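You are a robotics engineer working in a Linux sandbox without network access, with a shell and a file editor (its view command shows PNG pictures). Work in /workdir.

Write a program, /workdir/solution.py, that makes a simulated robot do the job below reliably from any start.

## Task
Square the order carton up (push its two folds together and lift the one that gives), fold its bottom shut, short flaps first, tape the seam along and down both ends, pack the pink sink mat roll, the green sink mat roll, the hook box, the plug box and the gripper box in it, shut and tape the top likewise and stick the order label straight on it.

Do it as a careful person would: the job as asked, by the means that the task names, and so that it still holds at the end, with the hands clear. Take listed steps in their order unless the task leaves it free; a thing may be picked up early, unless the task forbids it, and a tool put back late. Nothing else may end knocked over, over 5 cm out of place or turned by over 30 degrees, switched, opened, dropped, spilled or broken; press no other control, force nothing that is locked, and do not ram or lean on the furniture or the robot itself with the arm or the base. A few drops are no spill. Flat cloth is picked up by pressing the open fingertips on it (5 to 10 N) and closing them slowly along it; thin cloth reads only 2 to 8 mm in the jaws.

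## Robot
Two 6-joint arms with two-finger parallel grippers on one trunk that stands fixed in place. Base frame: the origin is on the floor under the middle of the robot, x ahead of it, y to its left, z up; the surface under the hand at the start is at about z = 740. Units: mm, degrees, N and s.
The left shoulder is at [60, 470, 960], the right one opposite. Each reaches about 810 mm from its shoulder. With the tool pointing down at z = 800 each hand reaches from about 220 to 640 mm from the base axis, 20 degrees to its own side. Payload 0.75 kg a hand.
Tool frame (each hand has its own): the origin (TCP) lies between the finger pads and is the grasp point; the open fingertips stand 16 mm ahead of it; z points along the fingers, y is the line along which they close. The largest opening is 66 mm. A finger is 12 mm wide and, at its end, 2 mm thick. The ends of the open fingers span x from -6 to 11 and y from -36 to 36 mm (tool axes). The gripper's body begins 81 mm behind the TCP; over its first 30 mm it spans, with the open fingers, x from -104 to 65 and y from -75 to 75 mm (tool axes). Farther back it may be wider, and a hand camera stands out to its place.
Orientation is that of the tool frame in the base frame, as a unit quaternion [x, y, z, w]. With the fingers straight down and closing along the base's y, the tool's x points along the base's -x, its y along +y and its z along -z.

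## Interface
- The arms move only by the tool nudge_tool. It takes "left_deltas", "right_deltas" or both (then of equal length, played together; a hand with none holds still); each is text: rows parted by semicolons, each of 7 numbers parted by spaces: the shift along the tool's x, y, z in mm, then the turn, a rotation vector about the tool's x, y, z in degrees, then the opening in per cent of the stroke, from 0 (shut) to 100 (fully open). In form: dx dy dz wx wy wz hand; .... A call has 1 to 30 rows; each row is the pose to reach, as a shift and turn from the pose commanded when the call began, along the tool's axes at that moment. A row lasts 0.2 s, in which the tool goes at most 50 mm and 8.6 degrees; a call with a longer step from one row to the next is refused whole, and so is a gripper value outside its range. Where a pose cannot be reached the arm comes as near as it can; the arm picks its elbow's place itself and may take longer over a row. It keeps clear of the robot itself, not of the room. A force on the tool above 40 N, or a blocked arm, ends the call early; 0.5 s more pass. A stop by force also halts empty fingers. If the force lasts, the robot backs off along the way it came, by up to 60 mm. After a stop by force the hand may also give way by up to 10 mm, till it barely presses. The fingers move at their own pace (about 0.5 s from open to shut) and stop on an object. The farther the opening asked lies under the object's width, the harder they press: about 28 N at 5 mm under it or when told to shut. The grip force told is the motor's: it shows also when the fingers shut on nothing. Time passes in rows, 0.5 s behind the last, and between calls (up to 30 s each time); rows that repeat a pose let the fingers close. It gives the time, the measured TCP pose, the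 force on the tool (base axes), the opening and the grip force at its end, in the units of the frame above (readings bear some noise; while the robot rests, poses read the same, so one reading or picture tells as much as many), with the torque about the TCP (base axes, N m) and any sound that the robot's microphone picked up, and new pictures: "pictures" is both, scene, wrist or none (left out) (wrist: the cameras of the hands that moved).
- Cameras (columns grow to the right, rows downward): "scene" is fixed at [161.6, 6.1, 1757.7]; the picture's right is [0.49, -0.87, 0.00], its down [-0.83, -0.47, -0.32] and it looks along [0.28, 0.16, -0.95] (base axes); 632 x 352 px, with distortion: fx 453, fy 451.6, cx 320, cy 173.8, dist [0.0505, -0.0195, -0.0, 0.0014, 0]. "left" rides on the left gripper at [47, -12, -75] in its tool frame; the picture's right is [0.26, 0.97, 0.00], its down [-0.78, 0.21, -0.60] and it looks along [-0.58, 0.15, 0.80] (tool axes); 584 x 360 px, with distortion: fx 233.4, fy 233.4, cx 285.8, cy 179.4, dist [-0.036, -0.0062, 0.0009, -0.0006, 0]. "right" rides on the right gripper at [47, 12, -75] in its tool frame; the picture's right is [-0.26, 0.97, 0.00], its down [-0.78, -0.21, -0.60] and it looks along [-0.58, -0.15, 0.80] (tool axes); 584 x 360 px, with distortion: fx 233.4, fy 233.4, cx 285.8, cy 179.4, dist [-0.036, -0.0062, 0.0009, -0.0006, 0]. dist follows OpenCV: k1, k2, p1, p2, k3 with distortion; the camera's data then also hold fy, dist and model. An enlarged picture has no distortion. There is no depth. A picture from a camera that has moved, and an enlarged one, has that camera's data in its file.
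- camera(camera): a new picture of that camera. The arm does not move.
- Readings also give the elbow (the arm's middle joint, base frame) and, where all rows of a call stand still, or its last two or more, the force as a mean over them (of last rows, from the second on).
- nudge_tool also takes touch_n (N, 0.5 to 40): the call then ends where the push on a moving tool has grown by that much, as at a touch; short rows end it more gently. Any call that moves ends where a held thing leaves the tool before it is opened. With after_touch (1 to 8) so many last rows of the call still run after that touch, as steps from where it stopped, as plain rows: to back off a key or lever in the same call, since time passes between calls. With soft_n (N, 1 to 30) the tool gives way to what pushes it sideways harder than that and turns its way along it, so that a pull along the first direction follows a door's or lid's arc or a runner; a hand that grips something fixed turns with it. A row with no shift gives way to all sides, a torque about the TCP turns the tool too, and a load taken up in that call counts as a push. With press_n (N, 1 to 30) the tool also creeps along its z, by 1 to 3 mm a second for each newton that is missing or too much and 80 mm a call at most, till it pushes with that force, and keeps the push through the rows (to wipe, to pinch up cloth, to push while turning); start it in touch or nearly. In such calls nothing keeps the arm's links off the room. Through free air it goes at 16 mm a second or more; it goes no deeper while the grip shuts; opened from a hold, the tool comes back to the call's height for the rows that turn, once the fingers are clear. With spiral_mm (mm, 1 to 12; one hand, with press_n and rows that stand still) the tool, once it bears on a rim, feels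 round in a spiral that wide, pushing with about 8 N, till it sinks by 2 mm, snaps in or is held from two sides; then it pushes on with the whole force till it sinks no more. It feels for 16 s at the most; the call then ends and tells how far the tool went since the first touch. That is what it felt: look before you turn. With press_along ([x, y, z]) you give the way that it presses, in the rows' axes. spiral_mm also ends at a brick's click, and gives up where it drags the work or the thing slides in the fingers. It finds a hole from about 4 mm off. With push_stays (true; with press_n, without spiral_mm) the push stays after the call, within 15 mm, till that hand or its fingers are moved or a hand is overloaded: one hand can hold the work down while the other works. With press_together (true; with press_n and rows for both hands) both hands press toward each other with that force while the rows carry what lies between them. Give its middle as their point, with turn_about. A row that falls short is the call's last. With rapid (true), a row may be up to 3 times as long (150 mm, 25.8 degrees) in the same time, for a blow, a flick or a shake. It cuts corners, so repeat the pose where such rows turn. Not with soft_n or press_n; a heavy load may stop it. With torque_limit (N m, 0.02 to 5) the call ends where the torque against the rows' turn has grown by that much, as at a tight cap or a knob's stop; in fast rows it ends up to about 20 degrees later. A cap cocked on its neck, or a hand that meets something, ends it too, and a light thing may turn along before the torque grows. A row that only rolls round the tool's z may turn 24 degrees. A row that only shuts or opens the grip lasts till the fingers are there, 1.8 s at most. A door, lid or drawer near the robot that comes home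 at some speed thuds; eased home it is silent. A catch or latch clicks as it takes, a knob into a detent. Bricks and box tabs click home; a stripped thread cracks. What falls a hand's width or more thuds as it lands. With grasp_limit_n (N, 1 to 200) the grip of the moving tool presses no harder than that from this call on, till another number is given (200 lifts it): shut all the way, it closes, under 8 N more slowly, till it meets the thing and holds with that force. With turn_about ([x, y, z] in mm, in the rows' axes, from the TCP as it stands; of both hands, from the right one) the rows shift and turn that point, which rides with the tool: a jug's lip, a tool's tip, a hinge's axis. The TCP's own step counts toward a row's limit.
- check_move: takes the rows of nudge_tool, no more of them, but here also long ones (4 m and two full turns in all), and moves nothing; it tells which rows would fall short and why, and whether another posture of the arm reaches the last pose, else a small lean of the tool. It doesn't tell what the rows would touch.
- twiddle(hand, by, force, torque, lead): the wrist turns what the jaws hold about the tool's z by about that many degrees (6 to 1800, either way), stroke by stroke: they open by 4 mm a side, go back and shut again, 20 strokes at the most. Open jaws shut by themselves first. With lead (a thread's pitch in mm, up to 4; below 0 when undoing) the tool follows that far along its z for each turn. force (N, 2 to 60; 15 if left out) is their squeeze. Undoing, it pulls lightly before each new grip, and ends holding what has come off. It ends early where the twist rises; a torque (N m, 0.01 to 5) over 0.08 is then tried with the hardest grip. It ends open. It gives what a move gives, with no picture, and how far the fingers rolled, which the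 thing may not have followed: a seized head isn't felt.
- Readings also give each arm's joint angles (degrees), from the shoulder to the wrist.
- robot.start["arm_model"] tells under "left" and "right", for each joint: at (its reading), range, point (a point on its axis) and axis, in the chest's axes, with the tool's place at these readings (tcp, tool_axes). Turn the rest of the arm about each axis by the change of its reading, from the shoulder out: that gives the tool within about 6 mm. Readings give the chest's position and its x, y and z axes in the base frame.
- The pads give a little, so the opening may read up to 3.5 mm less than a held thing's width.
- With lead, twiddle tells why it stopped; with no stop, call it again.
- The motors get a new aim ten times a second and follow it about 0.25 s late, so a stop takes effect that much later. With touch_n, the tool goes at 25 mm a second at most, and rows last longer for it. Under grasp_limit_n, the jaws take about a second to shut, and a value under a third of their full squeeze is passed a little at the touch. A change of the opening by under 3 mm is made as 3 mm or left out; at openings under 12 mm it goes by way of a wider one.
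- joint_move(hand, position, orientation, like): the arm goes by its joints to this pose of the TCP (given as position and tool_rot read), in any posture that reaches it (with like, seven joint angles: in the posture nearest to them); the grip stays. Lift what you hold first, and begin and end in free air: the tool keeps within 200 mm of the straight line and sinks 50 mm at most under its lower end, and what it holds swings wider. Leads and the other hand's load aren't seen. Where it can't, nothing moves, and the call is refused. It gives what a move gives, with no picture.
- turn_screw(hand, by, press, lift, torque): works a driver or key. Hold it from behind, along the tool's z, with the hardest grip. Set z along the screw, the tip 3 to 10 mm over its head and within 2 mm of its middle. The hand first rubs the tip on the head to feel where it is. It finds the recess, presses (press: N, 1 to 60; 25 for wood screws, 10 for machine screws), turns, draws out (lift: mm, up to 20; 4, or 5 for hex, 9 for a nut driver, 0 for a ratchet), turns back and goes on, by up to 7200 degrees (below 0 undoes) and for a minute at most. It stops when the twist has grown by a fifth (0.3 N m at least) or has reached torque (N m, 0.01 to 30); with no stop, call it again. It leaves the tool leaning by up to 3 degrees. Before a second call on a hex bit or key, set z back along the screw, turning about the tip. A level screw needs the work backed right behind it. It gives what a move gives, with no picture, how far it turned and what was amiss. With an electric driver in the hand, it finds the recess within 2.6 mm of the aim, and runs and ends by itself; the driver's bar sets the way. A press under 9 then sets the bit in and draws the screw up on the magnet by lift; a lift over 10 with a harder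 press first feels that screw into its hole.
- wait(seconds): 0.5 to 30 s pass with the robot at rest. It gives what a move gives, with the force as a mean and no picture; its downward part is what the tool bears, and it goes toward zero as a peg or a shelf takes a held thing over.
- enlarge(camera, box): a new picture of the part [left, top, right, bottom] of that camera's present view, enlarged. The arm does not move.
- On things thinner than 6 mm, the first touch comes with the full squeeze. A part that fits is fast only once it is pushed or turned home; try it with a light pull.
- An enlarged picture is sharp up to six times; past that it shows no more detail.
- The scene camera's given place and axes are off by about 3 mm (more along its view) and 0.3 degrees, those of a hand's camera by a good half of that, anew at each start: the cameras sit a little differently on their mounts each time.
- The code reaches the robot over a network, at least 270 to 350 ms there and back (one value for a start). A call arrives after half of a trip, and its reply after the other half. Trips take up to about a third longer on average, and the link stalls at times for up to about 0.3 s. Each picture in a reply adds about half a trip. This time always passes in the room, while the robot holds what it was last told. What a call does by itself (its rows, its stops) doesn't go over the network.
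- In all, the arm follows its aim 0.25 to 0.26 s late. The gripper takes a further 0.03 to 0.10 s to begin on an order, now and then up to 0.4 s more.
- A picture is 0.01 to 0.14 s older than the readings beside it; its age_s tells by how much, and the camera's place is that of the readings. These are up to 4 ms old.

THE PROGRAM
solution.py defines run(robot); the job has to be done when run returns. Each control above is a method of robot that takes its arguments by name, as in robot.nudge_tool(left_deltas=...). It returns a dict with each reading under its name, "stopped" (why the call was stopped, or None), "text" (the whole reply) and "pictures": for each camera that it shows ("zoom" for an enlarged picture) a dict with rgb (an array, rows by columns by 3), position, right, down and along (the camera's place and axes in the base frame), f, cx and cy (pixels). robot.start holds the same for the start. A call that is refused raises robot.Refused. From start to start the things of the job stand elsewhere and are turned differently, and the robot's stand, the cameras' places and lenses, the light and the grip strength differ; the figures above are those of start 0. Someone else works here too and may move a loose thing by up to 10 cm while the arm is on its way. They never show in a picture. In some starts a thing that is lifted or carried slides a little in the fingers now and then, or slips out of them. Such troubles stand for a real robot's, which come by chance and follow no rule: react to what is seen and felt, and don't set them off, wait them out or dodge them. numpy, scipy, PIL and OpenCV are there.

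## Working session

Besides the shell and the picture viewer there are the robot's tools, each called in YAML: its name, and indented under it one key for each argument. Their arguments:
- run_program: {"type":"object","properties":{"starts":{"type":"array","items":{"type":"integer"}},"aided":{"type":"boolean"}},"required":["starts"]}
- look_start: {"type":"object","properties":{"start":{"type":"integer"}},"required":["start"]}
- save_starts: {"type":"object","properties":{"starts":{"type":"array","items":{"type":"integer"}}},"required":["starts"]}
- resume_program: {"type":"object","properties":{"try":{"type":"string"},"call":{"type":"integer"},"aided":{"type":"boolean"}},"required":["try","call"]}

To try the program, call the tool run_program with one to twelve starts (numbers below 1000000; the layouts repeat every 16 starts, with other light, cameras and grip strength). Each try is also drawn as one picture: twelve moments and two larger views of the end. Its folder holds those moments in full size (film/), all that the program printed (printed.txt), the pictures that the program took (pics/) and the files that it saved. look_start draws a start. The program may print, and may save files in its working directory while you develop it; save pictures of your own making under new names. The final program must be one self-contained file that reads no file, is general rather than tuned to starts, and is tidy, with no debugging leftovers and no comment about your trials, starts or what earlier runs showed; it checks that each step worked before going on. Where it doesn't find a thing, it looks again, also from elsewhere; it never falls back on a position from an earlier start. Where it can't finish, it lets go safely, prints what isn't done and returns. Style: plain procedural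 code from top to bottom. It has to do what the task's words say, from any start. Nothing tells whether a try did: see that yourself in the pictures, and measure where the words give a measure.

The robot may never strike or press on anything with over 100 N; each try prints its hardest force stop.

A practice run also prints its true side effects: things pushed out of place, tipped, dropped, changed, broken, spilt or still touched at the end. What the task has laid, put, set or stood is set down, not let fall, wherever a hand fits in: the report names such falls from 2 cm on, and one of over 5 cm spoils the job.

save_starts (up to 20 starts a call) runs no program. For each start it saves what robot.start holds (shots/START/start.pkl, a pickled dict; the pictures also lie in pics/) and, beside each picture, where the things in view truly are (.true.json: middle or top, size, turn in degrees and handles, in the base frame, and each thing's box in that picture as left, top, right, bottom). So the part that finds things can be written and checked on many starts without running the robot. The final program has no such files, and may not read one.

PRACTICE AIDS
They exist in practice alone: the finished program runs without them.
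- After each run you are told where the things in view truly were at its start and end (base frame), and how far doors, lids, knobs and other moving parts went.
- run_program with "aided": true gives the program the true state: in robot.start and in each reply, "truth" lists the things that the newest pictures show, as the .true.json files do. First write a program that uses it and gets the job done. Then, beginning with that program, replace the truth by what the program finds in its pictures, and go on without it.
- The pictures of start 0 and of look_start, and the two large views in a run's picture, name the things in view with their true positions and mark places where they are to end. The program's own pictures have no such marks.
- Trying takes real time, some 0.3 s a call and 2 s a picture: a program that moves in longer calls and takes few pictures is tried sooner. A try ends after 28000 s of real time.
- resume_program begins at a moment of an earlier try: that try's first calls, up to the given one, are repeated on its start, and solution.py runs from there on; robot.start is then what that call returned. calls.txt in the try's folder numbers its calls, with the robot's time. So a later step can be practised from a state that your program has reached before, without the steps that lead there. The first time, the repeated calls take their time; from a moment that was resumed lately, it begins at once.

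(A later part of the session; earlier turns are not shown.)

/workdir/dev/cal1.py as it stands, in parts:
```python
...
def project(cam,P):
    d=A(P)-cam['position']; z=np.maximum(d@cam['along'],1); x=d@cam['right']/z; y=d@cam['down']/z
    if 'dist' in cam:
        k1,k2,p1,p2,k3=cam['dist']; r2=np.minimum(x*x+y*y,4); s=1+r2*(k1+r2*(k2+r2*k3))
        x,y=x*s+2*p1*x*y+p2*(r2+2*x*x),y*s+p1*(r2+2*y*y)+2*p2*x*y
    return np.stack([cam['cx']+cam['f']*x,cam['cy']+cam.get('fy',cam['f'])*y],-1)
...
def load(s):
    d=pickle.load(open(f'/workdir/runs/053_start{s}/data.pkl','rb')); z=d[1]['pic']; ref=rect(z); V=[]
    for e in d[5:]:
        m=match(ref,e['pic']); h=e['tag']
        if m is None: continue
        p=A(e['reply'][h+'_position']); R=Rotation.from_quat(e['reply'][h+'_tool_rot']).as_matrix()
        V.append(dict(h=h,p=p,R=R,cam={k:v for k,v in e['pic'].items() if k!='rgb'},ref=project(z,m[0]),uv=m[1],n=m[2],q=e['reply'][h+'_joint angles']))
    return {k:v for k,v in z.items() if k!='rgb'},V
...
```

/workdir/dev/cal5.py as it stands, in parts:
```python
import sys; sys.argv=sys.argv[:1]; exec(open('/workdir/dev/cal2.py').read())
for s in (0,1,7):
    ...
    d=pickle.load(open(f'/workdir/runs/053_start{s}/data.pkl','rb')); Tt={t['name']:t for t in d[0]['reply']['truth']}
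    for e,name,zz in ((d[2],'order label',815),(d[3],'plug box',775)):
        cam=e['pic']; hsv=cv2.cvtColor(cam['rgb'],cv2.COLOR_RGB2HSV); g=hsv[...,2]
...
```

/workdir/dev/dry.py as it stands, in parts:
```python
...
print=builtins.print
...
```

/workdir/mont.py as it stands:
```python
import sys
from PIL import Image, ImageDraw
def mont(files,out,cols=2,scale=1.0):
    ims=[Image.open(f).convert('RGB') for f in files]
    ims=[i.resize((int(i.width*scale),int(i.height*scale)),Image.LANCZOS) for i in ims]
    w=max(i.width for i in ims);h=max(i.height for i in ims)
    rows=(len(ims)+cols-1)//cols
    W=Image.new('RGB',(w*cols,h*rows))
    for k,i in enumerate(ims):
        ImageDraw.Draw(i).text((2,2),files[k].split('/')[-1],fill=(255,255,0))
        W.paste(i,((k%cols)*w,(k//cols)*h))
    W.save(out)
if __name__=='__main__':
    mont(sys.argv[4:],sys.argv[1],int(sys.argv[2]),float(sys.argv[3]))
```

```bash
cd /workdir && cat > /tmp/t2.py <<'E'
import pickle,json
d=pickle.load(open('/workdir/runs/053_start0/data.pkl','rb'))
for t in d[0]['reply']['truth'][10:]: print(json.dumps(t)[:400])
E
python3 /tmp/t2.py; cat dev/model.py | head -60; cat dev/dry.py; python3 mont.py pics/m.png 3 0.9 $(ls runs/053_start0/pics/*_left.png | sed -n '4p;9p;12p') $(ls runs/053_start7/pics/*_right.png | sed -n '4p;9p;12p')
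```

```text
"""offline clearance model: gripper point clouds against boxes"""
import numpy as np, itertools, os
os.chdir('/tmp')
exec(open('/workdir/dev/lib.py').read().split('import pickle,base64')[0])
src=open('/workdir/dev/lib.py').read(); exec(src[src.index('tip=lambda'):src.index('def gunlog')])
def boxpts(lo,hi,step=9):
    g=[np.linspace(l,h,max(2,int(np.ceil((h-l)/step))+1)) for l,h in zip(lo,hi)]
    P=np.array(list(itertools.product(*g))); on=((P==lo)|(P==hi)).any(1); return P[on]
def parts(h,g):
    s=1 if h=='left' else -1; w=33*g/100; out={}
    F=[]
    for z in np.arange(16,-74,-6.):
        t=min(1,(16-z)/66); x0,x1=-6-24*t,11+19*t; th=2+30*t
        for x in np.linspace(x0,x1,5):
            for y in (0,th/2,th): F.append((x,w+y,z))
    F=np.array(F); out['f+']=F; out['f-']=F*[1,-1,1]
    out['rail']=boxpts((-25,-76,-105),(25,76,-73))
    out['d405']=np.vstack([boxpts((-104,-22,-140),(-60,22,-90)),boxpts((-60,-15,-135),(-25,15,-105))])
    out['cam']=boxpts((25,-12*s-12,-100),(68,-12*s+12,-72))
    out['body']=boxpts((-35,-35,-235),(35,35,-105),14)
    return out
def cloud(h,p,R,g=0):
    out={k:v@R.T+p for k,v in parts(h,g).items()}
    q=ik(h,p,R)
    if q is not None:
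        s=1 if h=='left' else -1; w=p-199.7*R[:,2]; az=rad(-s*q[0]); fo=rad(q[1]+q[2])
        d=A(np.cos(az)*np.sin(fo),np.sin(az)*np.sin(fo),np.cos(fo)); F=frame(d,Z+.01*X)
        out['arm']=boxpts((-22,-25,-300),(22,25,0),16)@F.T+w
    return out
def boxdist(P,c,M,half):
    d=np.abs((P-c)@M)-half; return (np.linalg.norm(np.maximum(d,0),axis=1)+np.minimum(d.max(1),0)).min()
def panels(C,ang,M=np.eye(3)):
    """C: centre of the short hinge plane; ang: near, far, left, right flap angles"""
    out={}
    for k,n,dist,half,dz,a in (('near',X,122,81,0,ang[0]),('far',-X,122,81,0,ang[1]),('left',-Y,86.5,121,4,ang[2]),('right',Y,86.5,121,4,ang[3])):
        n=M@n; H=C-n*dist+dz*Z; d=np.sin(rad(a))*n+np.cos(rad(a))*Z; t=np.cross(Z,n)
        out[k+'F']=(H+43*d,np.column_stack([d,t,np.cross(d,t)]),A(43,half,2))
        out[k+'W']=(H-50*Z,np.column_stack([Z,t,n]),A(50,half+4,2))
    out['table']=(A(600,0,690),np.eye(3),A(335,600,50)); out['plat']=(A(0,0,700),np.eye(3),A(185,600,133))
    return out
def check(tag,poses,boxes,skip=(),lim=20):
    from scipy.spatial import cKDTree
    cl={h:cloud(h,*v) for h,v in poses.items()}; res=[]
    for h,c in cl.items():
        for k,P in c.items():
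            for b,B in boxes.items():
                if (h[0]+k[0],b) in skip: continue
                d=boxdist(P,*B)
                if d<lim: res.append((round(d),f'{h[0]}.{k}-{b}'))
    if len(cl)==2:
        for k,P in cl['left'].items():
            T=cKDTree(P)
            for j,Q in cl['right'].items():
                d=T.query(Q)[0].min()
                if d<lim+10: res.append((round(d),f'l.{k}-r.{j}'))
    rs=' '.join(f"{h[0]}:{np.linalg.norm(v[0]-199.7*v[1][:,2]-A(60,470 if h=='left' else -470,960)):.0f}{'' if ik(h,*v[:2]) is None else np.round(ik(h,*v[:2])[3:]).astype(int).tolist()}" for h,v in poses.items())
    print(tag,rs,' '.join(f'{n}={d}' for d,n in sorted(res)[:5]))
"""dry run: exec this after core+aid+steps; fake robot that follows exactly and reports clearances"""
import itertools,sys,builtins
from scipy.spatial import cKDTree
print=builtins.print
def boxpts(lo,hi,step=10):
    g=[np.linspace(l,h,max(2,int(np.ceil((h-l)/step))+1)) for l,h in zip(lo,hi)]
    P=np.array(list(itertools.product(*g))); on=((P==lo)|(P==hi)).any(1); return P[on]
_pc={}
def parts(h,g):
    if (h,g) in _pc: return _pc[h,g]
    s=SIDE[h]; w=33*g/100; out={}; F=[]
    for z in np.arange(16,-74,-6.):
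        t=min(1,(16-z)/66); x0,x1=-6-24*t,11+19*t; th=2+30*t
        for x in np.linspace(x0,x1,5):
            for y in (0,th/2,th): F.append((x,w+y,z))
    F=np.array(F); out['f']=np.vstack([F,F*[1,-1,1]])
    out['rail']=boxpts((-25,-76,-105),(25,76,-73))
    out['d405']=np.vstack([boxpts((-104,-22,-140),(-60,22,-90)),boxpts((-60,-15,-135),(-25,15,-105))])
    out['cam']=boxpts((25,-12*s-12,-100),(68,-12*s+12,-72))
    out['body']=boxpts((-35,-35,-235),(35,35,-105),14)
    _pc[h,g]=out; return out
_fa=boxpts((-22,-25,-300),(22,25,0),16)
HELD={}
def cloud(h,p,R,g=0):
    out={k:v@R.T+p for k,v in {**parts(h,g),**HELD.get(h,{})}.items()}
    q,ax,pt=arm(h,p,R); out['arm']=_fa@frame(ax[3],Z+.01*X).T+pt[3]
    return out
def boxdist(P,c,M,half):
    d=np.abs((P-c)@M)-half; return (np.linalg.norm(np.maximum(d,0),axis=1)+np.minimum(d.max(1),0)).min()
def panels(C,ang,M=np.eye(3)):
    out={}
    for k,n,dist,half,dz,a in (('near',X,122,81,0,ang[0]),('far',-X,122,81,0,ang[1]),('left',-Y,86.5,121,4,ang[2]),('right',Y,86.5,121,4,ang[3])):
        n=M@n; H=C-n*dist+dz*Z; t=np.cross(Z,n)
        if a is not None:
            d=sin(a)*n+cos(a)*Z
            out[k+'F']=(H+43*d,np.column_stack([d,t,np.cross(d,t)]),A(43,half,2))
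        out[k+'W']=(H-50*Z,np.column_stack([Z,t,n]),A(50,half+4,2))
    return out
ROOM={'table':(A(600,0,690),np.eye(3),A(335,600,50)),'plat':(A(0,0,700),np.eye(3),A(185,600,133)),'leaf':(A(734,-20,872),turn(Y,36),A(3,210,165))}
DRY={'C':A(400,0,923),'ang':[0,0,-50,-50],'lim':12}
def gaps(poses,moved=HANDS,fingers=False):
    cl={h:cloud(h,*v) for h,v in poses.items()}; res={}
    B={**ROOM,**(panels(DRY['C'],DRY['ang']) if DRY['ang'] else {}),**DRY.get('more',{})}
    for h in moved:
        if h not in cl: continue
        for k,P in cl[h].items():
            for b,bx in B.items():
                if k=='f' and not fingers and b not in ROOM: continue
                res[f'{h[0]}.{k}-{b}']=boxdist(P,*bx)
    if len(cl)==2:
        for k,P in cl['left'].items():
            Tr=cKDTree(P)
            for j,Q in cl['right'].items(): res[f'l.{k}-r.{j}']=Tr.query(Q,distance_upper_bound=60)[0].min()-8
    return res
def limits(h,p,R):
    q=arm(h,p,R)[0]; return f"{h[0]}:{reach(h,p,R):.0f}{np.round(q[3:]).astype(int).tolist()}".replace(' ','')
def check(tag,fingers=False,**poses):
    r=gaps(poses,fingers=fingers)
    print(tag,*[limits(h,*v[:2]) for h,v in poses.items()],*[f'{n}={d:.0f}' for n,d in sorted(r.items(),key=lambda x:x[1])[:5] if d<DRY['lim']+10])
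def _reply():
    r={'stopped':None,'time_s':0,'text':''}
    for h in HANDS:
        p,R=S['told'][h]; r.update({h+'_position':p,h+'_tool_rot':Rotation.from_matrix(R).as_quat(),h+'_force':np.zeros(3),h+'_gripper_width':.66*S['opening'][h]})
    S['reply']=r
def lead(*a): return np.zeros(6)
def send(rows,options):
    worst={}; top={h:0 for h in rows}; qs={h:[] for h in rows}
    for k in range(len(next(iter(rows.values())))):
        for h in rows:
            S['told'][h],S['opening'][h]=rows[h][k][:2],rows[h][k][2]; top[h]=max(top[h],reach(h,*S['told'][h])); qs[h].append(arm(h,*S['told'][h])[0][3:])
        for n,d in gaps({h:(*S['told'][h],S['opening'][h]) for h in HANDS},rows).items(): worst[n]=min(worst.get(n,99),d)
    f=sys._getframe(1)
    while f.f_code.co_name in('move','go','grip'): f=f.f_back
    print(f'{f.f_code.co_name}:{f.f_lineno}',*[f"{h[0]}:{top[h]:.0f}{np.round(np.abs(qs[h]).max(0)).astype(int).tolist()}".replace(' ','')+('!!' if top[h]>592 or np.abs(qs[h]).max()>170 else '') for h in rows],*[f'{n}={d:.0f}' for n,d in sorted(worst.items(),key=lambda x:x[1])[:4] if d<DRY['lim']])
    _reply()
def dry(left,right,**k):
    DRY.update(k); S['shoulder']={h:A(60,470*SIDE[h],960) for h in HANDS}
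    S['aim']={'left':left[:2],'right':right[:2]}; S['told']=dict(S['aim']); S['opening']={'left':left[2],'right':right[2]}
    for key in ('heading','trim','push'): S[key]={h:np.zeros(6) for h in HANDS}
    S['loads']={h:{} for h in HANDS}; _reply()
def T(*a,**k): pass
def ck(*a): pass
def snap(*a,**k): pass
def wait(*a): pass
def hcam(*a): pass
def hzoom(*a): pass
def box(zh=None): return DRY['C'].copy(),X,Y
def flaps(*a): DRY['ang']=list(a)
S['shoulder']={h:A(60,470*SIDE[h],960) for h in HANDS}

def GL(*a,**k): pass
def gunparts():
    th=np.radians(np.arange(0,360,15)); P=[]
    for w in (-25,0,25):
        P+=[(-105+54*np.cos(a),60+54*np.sin(a),w) for a in th]
    roll=A(P); handle=boxpts((-290,22,-20),(-170,44,20)); plate=A([(u,v,-29) for u in range(-180,0,10) for v in (np.interp(u,[-180,-60,0],[15,-3,-6]),np.interp(u,[-180,-105,-12,0],[45,70,24,5]))])
    f=lambda P:(P-A(-188,33,-4))*[-1,1,-1]
    return dict(roll=f(roll),handle=f(handle),plate=f(plate))
```

View /workdir/pics/m.png

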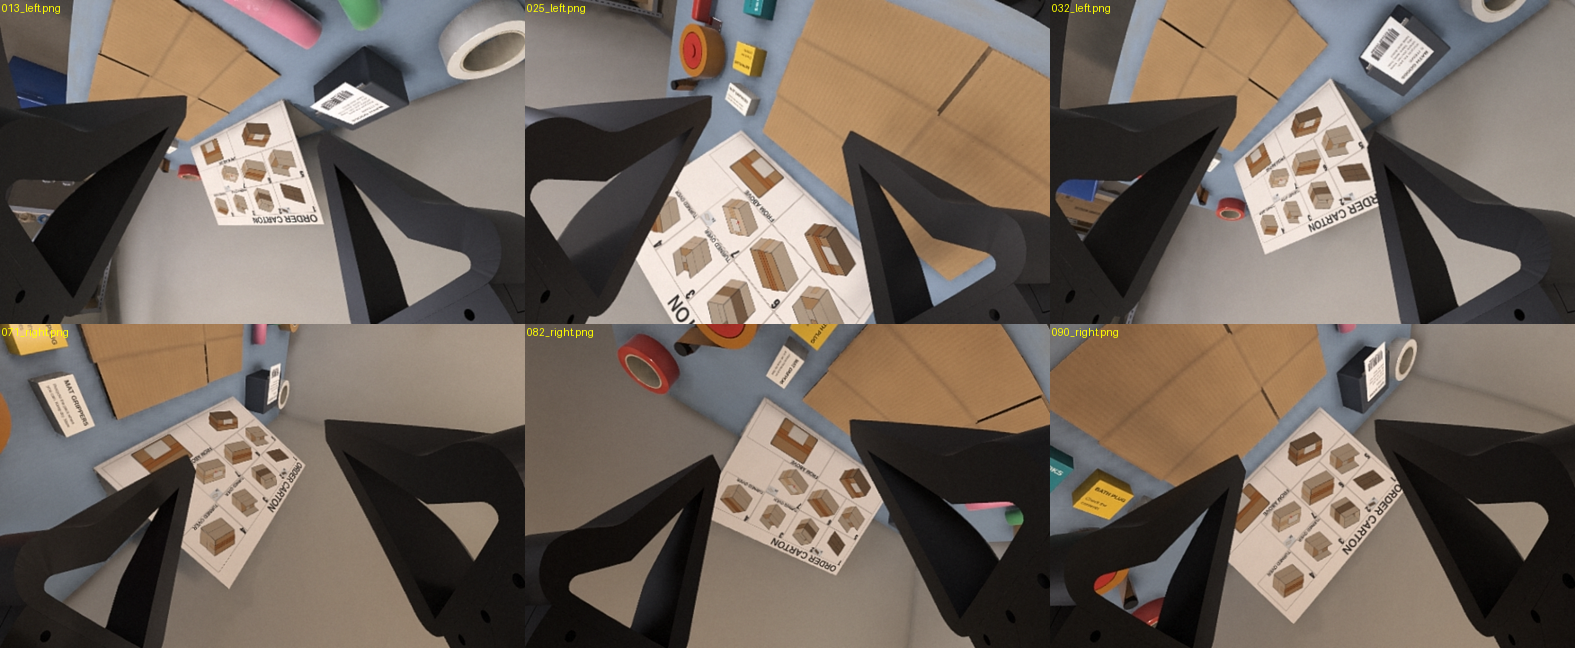

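```bash
cd /workdir && cat > /tmp/t2.py <<'E'
import pickle,json
d=pickle.load(open('/workdir/runs/053_start0/data.pkl','rb'))
for t in d[4]['reply']['truth']:
    if 'carton' in t['name']: print(json.dumps(t)[:400])
import glob
for s in (0,15):
  for f in glob.glob(f'shots/{s}/pics/*scene*.true.json'):
    j=json.load(open(f)); j=j if isinstance(j,list) else j.get('things',j)
    for t in j:
        if 'carton' in t['name']: print(s,json.dumps(t)[:400])
E
python3 /tmp/t2.py; cat dev/e1.py | head -70; cat dev/e7.py dev/e13.py dev/e14.py | head -150
```

```text
{"name": "order carton", "centre": [440.0, 120.0, 742.0], "size": [240.0, 101.0, 4.0], "yaw": -90.0, "tilt": 0, "foot_top_z": [740.0, 743.0]}
{"name": "order carton inside", "top": [395.0, 120.0, 828.0], "size": [228.0, 158.0], "yaw": -90.0}
0 {"name": "order carton inside", "top": [395.0, 120.0, 828.0], "size": [228.0, 158.0], "yaw": -90.0}
0 {"name": "order carton left bottom flap", "centre": [350.0, 155.0, 749.0], "handles": [[315.0, 128.0, 750.0]], "moves": "turns", "axis": [0.0, -1.0, 0.03], "pivot": [393.0, 155.0, 749.0], "now": 0.0, "shut_open": [90.0, 0.0], "box": [264, 181, 345, 248]}
0 {"name": "order carton back bottom flap", "centre": [346.0, -50.0, 752.0], "handles": [[311.0, -89.0, 752.0]], "moves": "turns", "axis": [0.0, -1.0, 0.0], "pivot": [389.0, -50.0, 752.0], "now": 0.0, "shut_open": [90.0, 0.0], "box": [329, 218, 429, 306]}
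0 {"name": "order carton left wall", "centre": [440.0, 155.0, 749.0], "moves": "turns", "axis": [-1.0, 0.0, 0.0], "pivot": [440.0, 70.0, 750.0], "now": 2.0, "shut_open": [90.0, 0.0], "box": [282, 148, 366, 215]}
0 {"name": "order carton front bottom flap", "centre": [346.0, 120.0, 742.0], "handles": [[311.0, 159.0, 742.0]], "moves": "turns", "axis": [0.0, 1.0, 0.0], "pivot": [389.0, 120.0, 742.0], "now": 0.0, "shut_open": [90.0, 0.0], "box": [264, 213, 354, 265]}
0 {"name": "order carton back wall", "centre": [440.0, -50.0, 752.0], "moves": "turns", "axis": [-1.0, 0.0, 0.0], "pivot": [440.0, -170.0, 750.0], "now": 178.0, "shut_open": [90.0, 0.0], "box": [345, 179, 464, 243]}
0 {"name": "order carton left top flap", "centre": [530.0, 155.0, 749.0], "handles": [[565.0, 155.0, 749.0]], "moves": "turns", "axis": [0.0, 1.0, -0.03], "pivot": [487.0, 155.0, 749.0], "now": 0.0, "shut_open": [90.0, 0.0], "box": [304, 120, 382, 179]}
0 {"name": "order carton front top flap", "centre": [534.0, 120.0, 742.0], "handles": [[569.0, 120.0, 742.0]], "moves": "turns", "axis": [0.0, -1.0, 0.0], "pivot": [491.0, 120.0, 742.0], "now": 0.0, "shut_open": [90.0, 0.0], "box": [322, 119, 384, 179]}
0 {"name": "order carton back top flap", "centre": [534.0, -50.0, 752.0], "handles": [[569.0, -50.0, 752.0]], "moves": "turns", "axis": [0.0, 1.0, 0.0], "pivot": [491.0, -50.0, 752.0], "now": 0.0, "shut_open": [90.0, 0.0], "box": [368, 150, 477, 229]}
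15 {"name": "order carton inside", "top": [395.0, 120.0, 828.0], "size": [228.0, 158.0], "yaw": -90.0}
15 {"name": "order carton left bottom flap", "centre": [350.0, 155.0, 749.0], "handles": [[315.0, 128.0, 750.0]], "moves": "turns", "axis": [0.0, -1.0, 0.03], "pivot": [393.0, 155.0, 749.0], "now": 0.0, "shut_open": [90.0, 0.0], "box": [275, 186, 336, 223]}
15 {"name": "order carton back bottom flap", "centre": [346.0, -50.0, 752.0], "handles": [[311.0, -89.0, 752.0]], "moves": "turns", "axis": [0.0, -1.0, 0.0], "pivot": [389.0, -50.0, 752.0], "now": 0.0, "shut_open": [90.0, 0.0], "box": [334, 196, 418, 237]}
15 {"name": "order carton left wall", "centre": [440.0, 155.0, 749.0], "moves": "turns", "axis": [-1.0, 0.0, 0.0], "pivot": [440.0, 70.0, 750.0], "now": 2.0, "shut_open": [90.0, 0.0], "box": [279, 155, 342, 194]}
15 {"name": "order carton front bottom flap", "centre": [346.0, 120.0, 742.0], "handles": [[311.0, 159.0, 742.0]], "moves": "turns", "axis": [0.0, 1.0, 0.0], "pivot": [389.0, 120.0, 742.0], "now": 0.0, "shut_open": [90.0, 0.0], "box": [275, 196, 355, 228]}
15 {"name": "order carton back wall", "centre": [440.0, -50.0, 752.0], "moves": "turns", "axis": [-1.0, 0.0, 0.0], "pivot": [440.0, -170.0, 750.0], "now": 178.0, "shut_open": [90.0, 0.0], "box": [337, 162, 403, 205]}
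15 {"name": "order carton left top flap", "centre": [530.0, 155.0, 749.0], "handles": [[565.0, 155.0, 749.0]], "moves": "turns", "axis": [0.0, 1.0, -0.03], "pivot": [487.0, 155.0, 749.0], "now": 0.0, "shut_open": [90.0, 0.0], "box": [286, 129, 344, 163]}
15 {"name": "order carton back top flap", "centre": [534.0, -50.0, 752.0], "handles": [[569.0, -50.0, 752.0]], "moves": "turns", "axis": [0.0, 1.0, 0.0], "pivot": [491.0, -50.0, 752.0], "now": 0.0, "shut_open": [90.0, 0.0], "box": [343, 135, 426, 170]}
15 {"name": "order carton front top flap", "centre": [534.0, 120.0, 742.0], "handles": [[569.0, 120.0, 742.0]], "moves": "turns", "axis": [0.0, -1.0, 0.0], "pivot": [491.0, 120.0, 742.0], "now": 0.0, "shut_open": [90.0, 0.0], "box": [291, 128, 347, 162]}
RL=lambda a: turn(X,-a)@frame(-Z,-Y)
RR=lambda a: turn(X,a)@frame(-Z,Y)
def run(robot):
    resume(robot)
    move(step=8,**{h:[(S['cmd'][h][0]-90*Y,S['cmd'][h][1])] for h in HANDS}); log('shift')
    def at(th,r,**k):
        P3=A(435,-150,745)+A(0,-r*np.cos(rad(th)),r*np.sin(rad(th)))
        move(step=8,hold=1,right=[tip(P3,RR(20))],**k); log(f'th{th}')
    at(115,150,left=[tip([440,90,765],RL(50))]); snap()
    at(125,145,left=[tip([440,130,765],RL(50))])
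    at(135,145,left=[tip([440,220,800],RL(40))]); snap()
    at(150,145,left=[tip([440,300,860],RL(20))])
    at(170,145); snap()
    at(185,145); wait(2); log('w'); snap()
    for th in (165,150,135,120,105,90,75,60): at(th,150)
    wait(5); log('free'); snap()
    ck('c')
def run(robot):
    resume(robot)
    piv=A(405.5,30,915); d=turn(Z,-2)@-X; ax=turn(Z,-2)@Y; n=np.cross(ax,d)
    M0=np.column_stack([d,ax,n])
    C0=piv-50*d-85*n
    zt=unit(-d*np.cos(rad(35))+ax*np.sin(rad(35)))
    R0=frame(zt,-ax); P0=piv+62*d-30*ax
    jumpq('left',[300,330,1000],frame([0,-.5,-1],-Y))
    move(right=[(S['cmd']['right'][0]+A(0,-60,150),S['cmd']['right'][1])]); jumpq('right',P0-60*zt+A(0,-100,150),R0); move(right=[(P0-60*zt+150*Z,R0),(P0-60*zt+10*Z,R0,100)]); log('pre')
    move(step=12,hold=1,right=[lagged('right',P0,R0,70)]); log('at')
    grip('right',0); log('grip')
    pl=M0.T@(P0-C0); Rl=M0.T@R0
    for k in range(1,7):
        t=k/6
        M=turn(Y,90*t)@turn(Z,2*t)@M0
        h=max(abs(M[2,0])*137+abs(M[2,2])*87+abs(M[2,1])*120,0)
        C=A(C0[0]+(400-C0[0])*min(1,2*t),C0[1]*(1-t),740+h+14)
        move(step=15,deg=5,right=[(C+M@pl,M@Rl)])
    move(step=8,right=[(C+M@pl-10*Z,M@Rl)]); snap(); log('up'); ck('d')
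    C=A(400,-5,923)
    def push(th,r,lean,x,out=0,s=1):
        return tip(C+A(x,s*(122-r*np.sin(rad(th))+out*np.cos(rad(th))),6+r*np.cos(rad(th))+out*np.sin(rad(th))),turn(X,-s*lean)@frame(-Z,-s*Y),0)
    w=push(0,60,60,60,70)
    move(left=[(w[0]+A(0,40,40),w[1],0),w])
    lean=lambda th: np.interp(th,[0,90,135],[60,45,20])
    xx=lambda th: np.interp(th,[0,30,70],[62,55,0])
    def go(ths,out=0,step=8): move(step=step,hold=1,left=[push(th,55,lean(th),xx(th),out) for th in ths])
    for top in (90,112,135):
        for th in np.linspace(top-30 if top>90 else 0,top,3 if top>90 else 7): go([th],0); log(f'th{th}')
        snap()
        go(np.linspace(top,20,6)[1:],8,12); log('rel')
        wait(5); log('rel')
        snap()
    ck('e')
def run(robot):
    resume(robot)
    p,R=S['cmd']['right']; H=A(485,-5,927); c0=A(400,-5,927)
    print(reach('right',p,R))
    ws=[]
    for k in range(1,10):
        t=min(1,k/3) if k<9 else 0
        T=turn(Y,8*t); p1=H+T@(p-H)+A(0,0,30*t); R1=T@R
        M=turn(Z,-90*min(k,8)/8); ws.append((c0+M@(p1-c0)+A(0,5,0)*min(k,8)/8,M@R1))
        print(reach('right',*ws[-1]))
    move(left=[([330,300,1080],frame([0,-.3,-1],-X),100)])
    move(step=15,deg=4,right=ws[:4]); L('half')
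    move(step=15,deg=4,hold=1,right=ws[4:]); L('yawed')
    grip('right',100); L('free')
    ck('d')
def run(robot):
    resume(robot)
    C=A(422,-9,923)
    fl={'left':Flap(A(436,76,927),Y,-X,0,10,1),'right':Flap(A(409,-95,927),-Y,-X,0,10,1)}
    def both(f,**k): move(**{h:[up(w) for w in f(fl[h])] for h in HANDS},**k)
    def lead(f,g): return (f.pinch(0)[0],f.R(15),g)
    go('left',up(lead(fl['left'],100),70),step=30)
    both(lambda f:[lead(f,100)],step=15); L('astride')
    both(lambda f:[f.pinch(15)],hold=3); L('pinch')
    fl={'left':Flap(A(405,86,927),Y,-X,0,10,1),'right':Flap(A(415,-86,927),-Y,-X,0,10,1)}
    both(lambda f:[f.pinch(25)],step=8,hold=1); L('square')
    for top in (60,100):
        both(lambda f:[f.pinch(a) for a in range(top-30,top+1,10)],step=10,deg=5,hold=1); L(f'spread{top}')
    both(lambda f:[f.pinch(a) for a in range(90,49,-10)],step=10,deg=5,hold=1); L('back')
    both(lambda f:[f.pinch(50,70)],hold=2)
    both(lambda f:[back(f.pinch(50,70),70)]); L('rel')
    ck('e')
```

```bash
cd /workdir && cat > /tmp/t3.py <<'E'
import sys; sys.argv=sys.argv[:1]; exec(open('/workdir/dev/cal2.py').read())
import json,glob
def hsv(c): return cv2.cvtColor(np.uint8([[c]]),cv2.COLOR_RGB2HSV_FULL)[0,0]*A(360/256,100/255,1)
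ims=[]
for s in range(16):
    st=pickle.load(open(f'/workdir/shots/{s}/start.pkl','rb')); out=''
    j=json.load(open(glob.glob(f'/workdir/shots/{s}/pics/*scene*.true.json')[0])); j=j if isinstance(j,list) else j['things']
    cam=st['pictures']['scene']; ims.append(cam['rgb'])
    for t in j:
        if t['name'] in('order carton back top flap','hook box','plug box','gripper box','sink mat roll','order label'):
            u,v=project(cam,A(t['centre'])+(15*Z if 'box' in t['name'] else 0)).round().astype(int); c=np.median(cam['rgb'][v-2:v+3,u-2:u+3].reshape(-1,3),0)
            out+=' %s%s'%(t['name'].split()[-2 if 'box' in t['name'] else -1][:4],hsv(c).astype(int).tolist())
    u,v=project(cam,A(560,420,740)).round().astype(int); c=np.median(cam['rgb'][v-2:v+3,u-2:u+3].reshape(-1,3),0)
    print(s,out.replace(', ',','),'tab',hsv(c).astype(int))
cv2.imwrite('/workdir/pics/m.png',cv2.resize(np.vstack([np.hstack([cv2.resize(i,(632,352)) for i in ims[r*4:r*4+4]]) for r in range(4)])[...,::-1],None,fx=.7,fy=.7,interpolation=cv2.INTER_AREA))
E
python3 /tmp/t3.py
```

```text
0  roll[345,34,202] roll[0,7,51] hook[0,6,94] plug[42,67,227] grip[26,8,243] labe[5,4,225] flap[28,43,162] tab [12  8 58]
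1  roll[29,10,80] roll[119,27,136] hook[119,4,21] plug[50,7,83] grip[47,12,209] labe[50,9,182] flap[32,47,131] tab [199  18 114]
2  roll[352,36,155] roll[119,29,107] hook[29,7,83] plug[43,65,197] grip[37,8,189] labe[39,8,207] flap[23,12,40] tab [203  18 111]
3  roll[47,5,89] roll[60,5,85] hook[47,18,27] plug[45,66,233] grip[45,10,239] labe[52,7,212] flap[33,45,157] tab [202  18 145]
4  roll[358,39,157] roll[104,30,95] hook[150,13,136] plug[40,67,185] grip[36,19,187] labe[36,16,174] flap[30,54,119] tab [195   9  82]
5  roll[26,19,94] roll[29,18,95] hook[170,40,127] plug[26,35,31] grip[32,27,226] labe[32,18,253] flap[29,53,163] tab [195   6 126]
6  roll[1,36,166] roll[39,14,42] hook[39,13,88] plug[47,61,255] grip[53,10,255] labe[33,14,173] flap[32,55,192] tab [202  12 104]
7  roll[348,36,186] roll[119,28,139] hook[184,53,124] plug[28,23,54] grip[29,13,220] labe[9,9,68] flap[29,45,144] tab [215  18 134]
8  roll[23,14,67] roll[42,13,51] hook[26,13,80] plug[42,70,215] grip[35,16,223] labe[30,13,197] flap[29,47,148] tab [132  28  92]
9  roll[1,25,139] roll[109,26,173] hook[29,12,95] plug[43,74,254] grip[60,9,255] labe[60,6,255] flap[30,49,177] tab [203  13 151]
10  roll[351,37,198] roll[22,17,46] hook[178,26,138] plug[39,69,221] grip[28,19,224] labe[25,16,208] tab [26 14 63]
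11  roll[348,38,188] roll[111,18,76] hook[0,0,255] plug[40,58,250] grip[33,12,244] labe[26,9,250] flap[22,12,65] tab [23  7 63]
12  roll[343,32,182] roll[126,16,108] hook[189,39,155] plug[42,69,223] grip[25,7,237] labe[15,5,201] flap[29,43,148] tab [213  22 111]
13  roll[355,34,179] roll[112,25,120] hook[156,9,167] plug[40,50,205] grip[33,17,199] labe[32,14,185] flap[30,52,127] tab [199  13 111]
14  roll[29,17,35] roll[26,13,81] hook[25,14,80] plug[26,12,86] grip[36,15,216] labe[32,13,202] flap[30,50,136] tab [206  13 121]
15  roll[18,10,94] roll[18,10,95] hook[23,13,37] plug[43,63,249] grip[39,9,253] labe[29,9,230] flap[30,47,173] tab [212  13 148]
```

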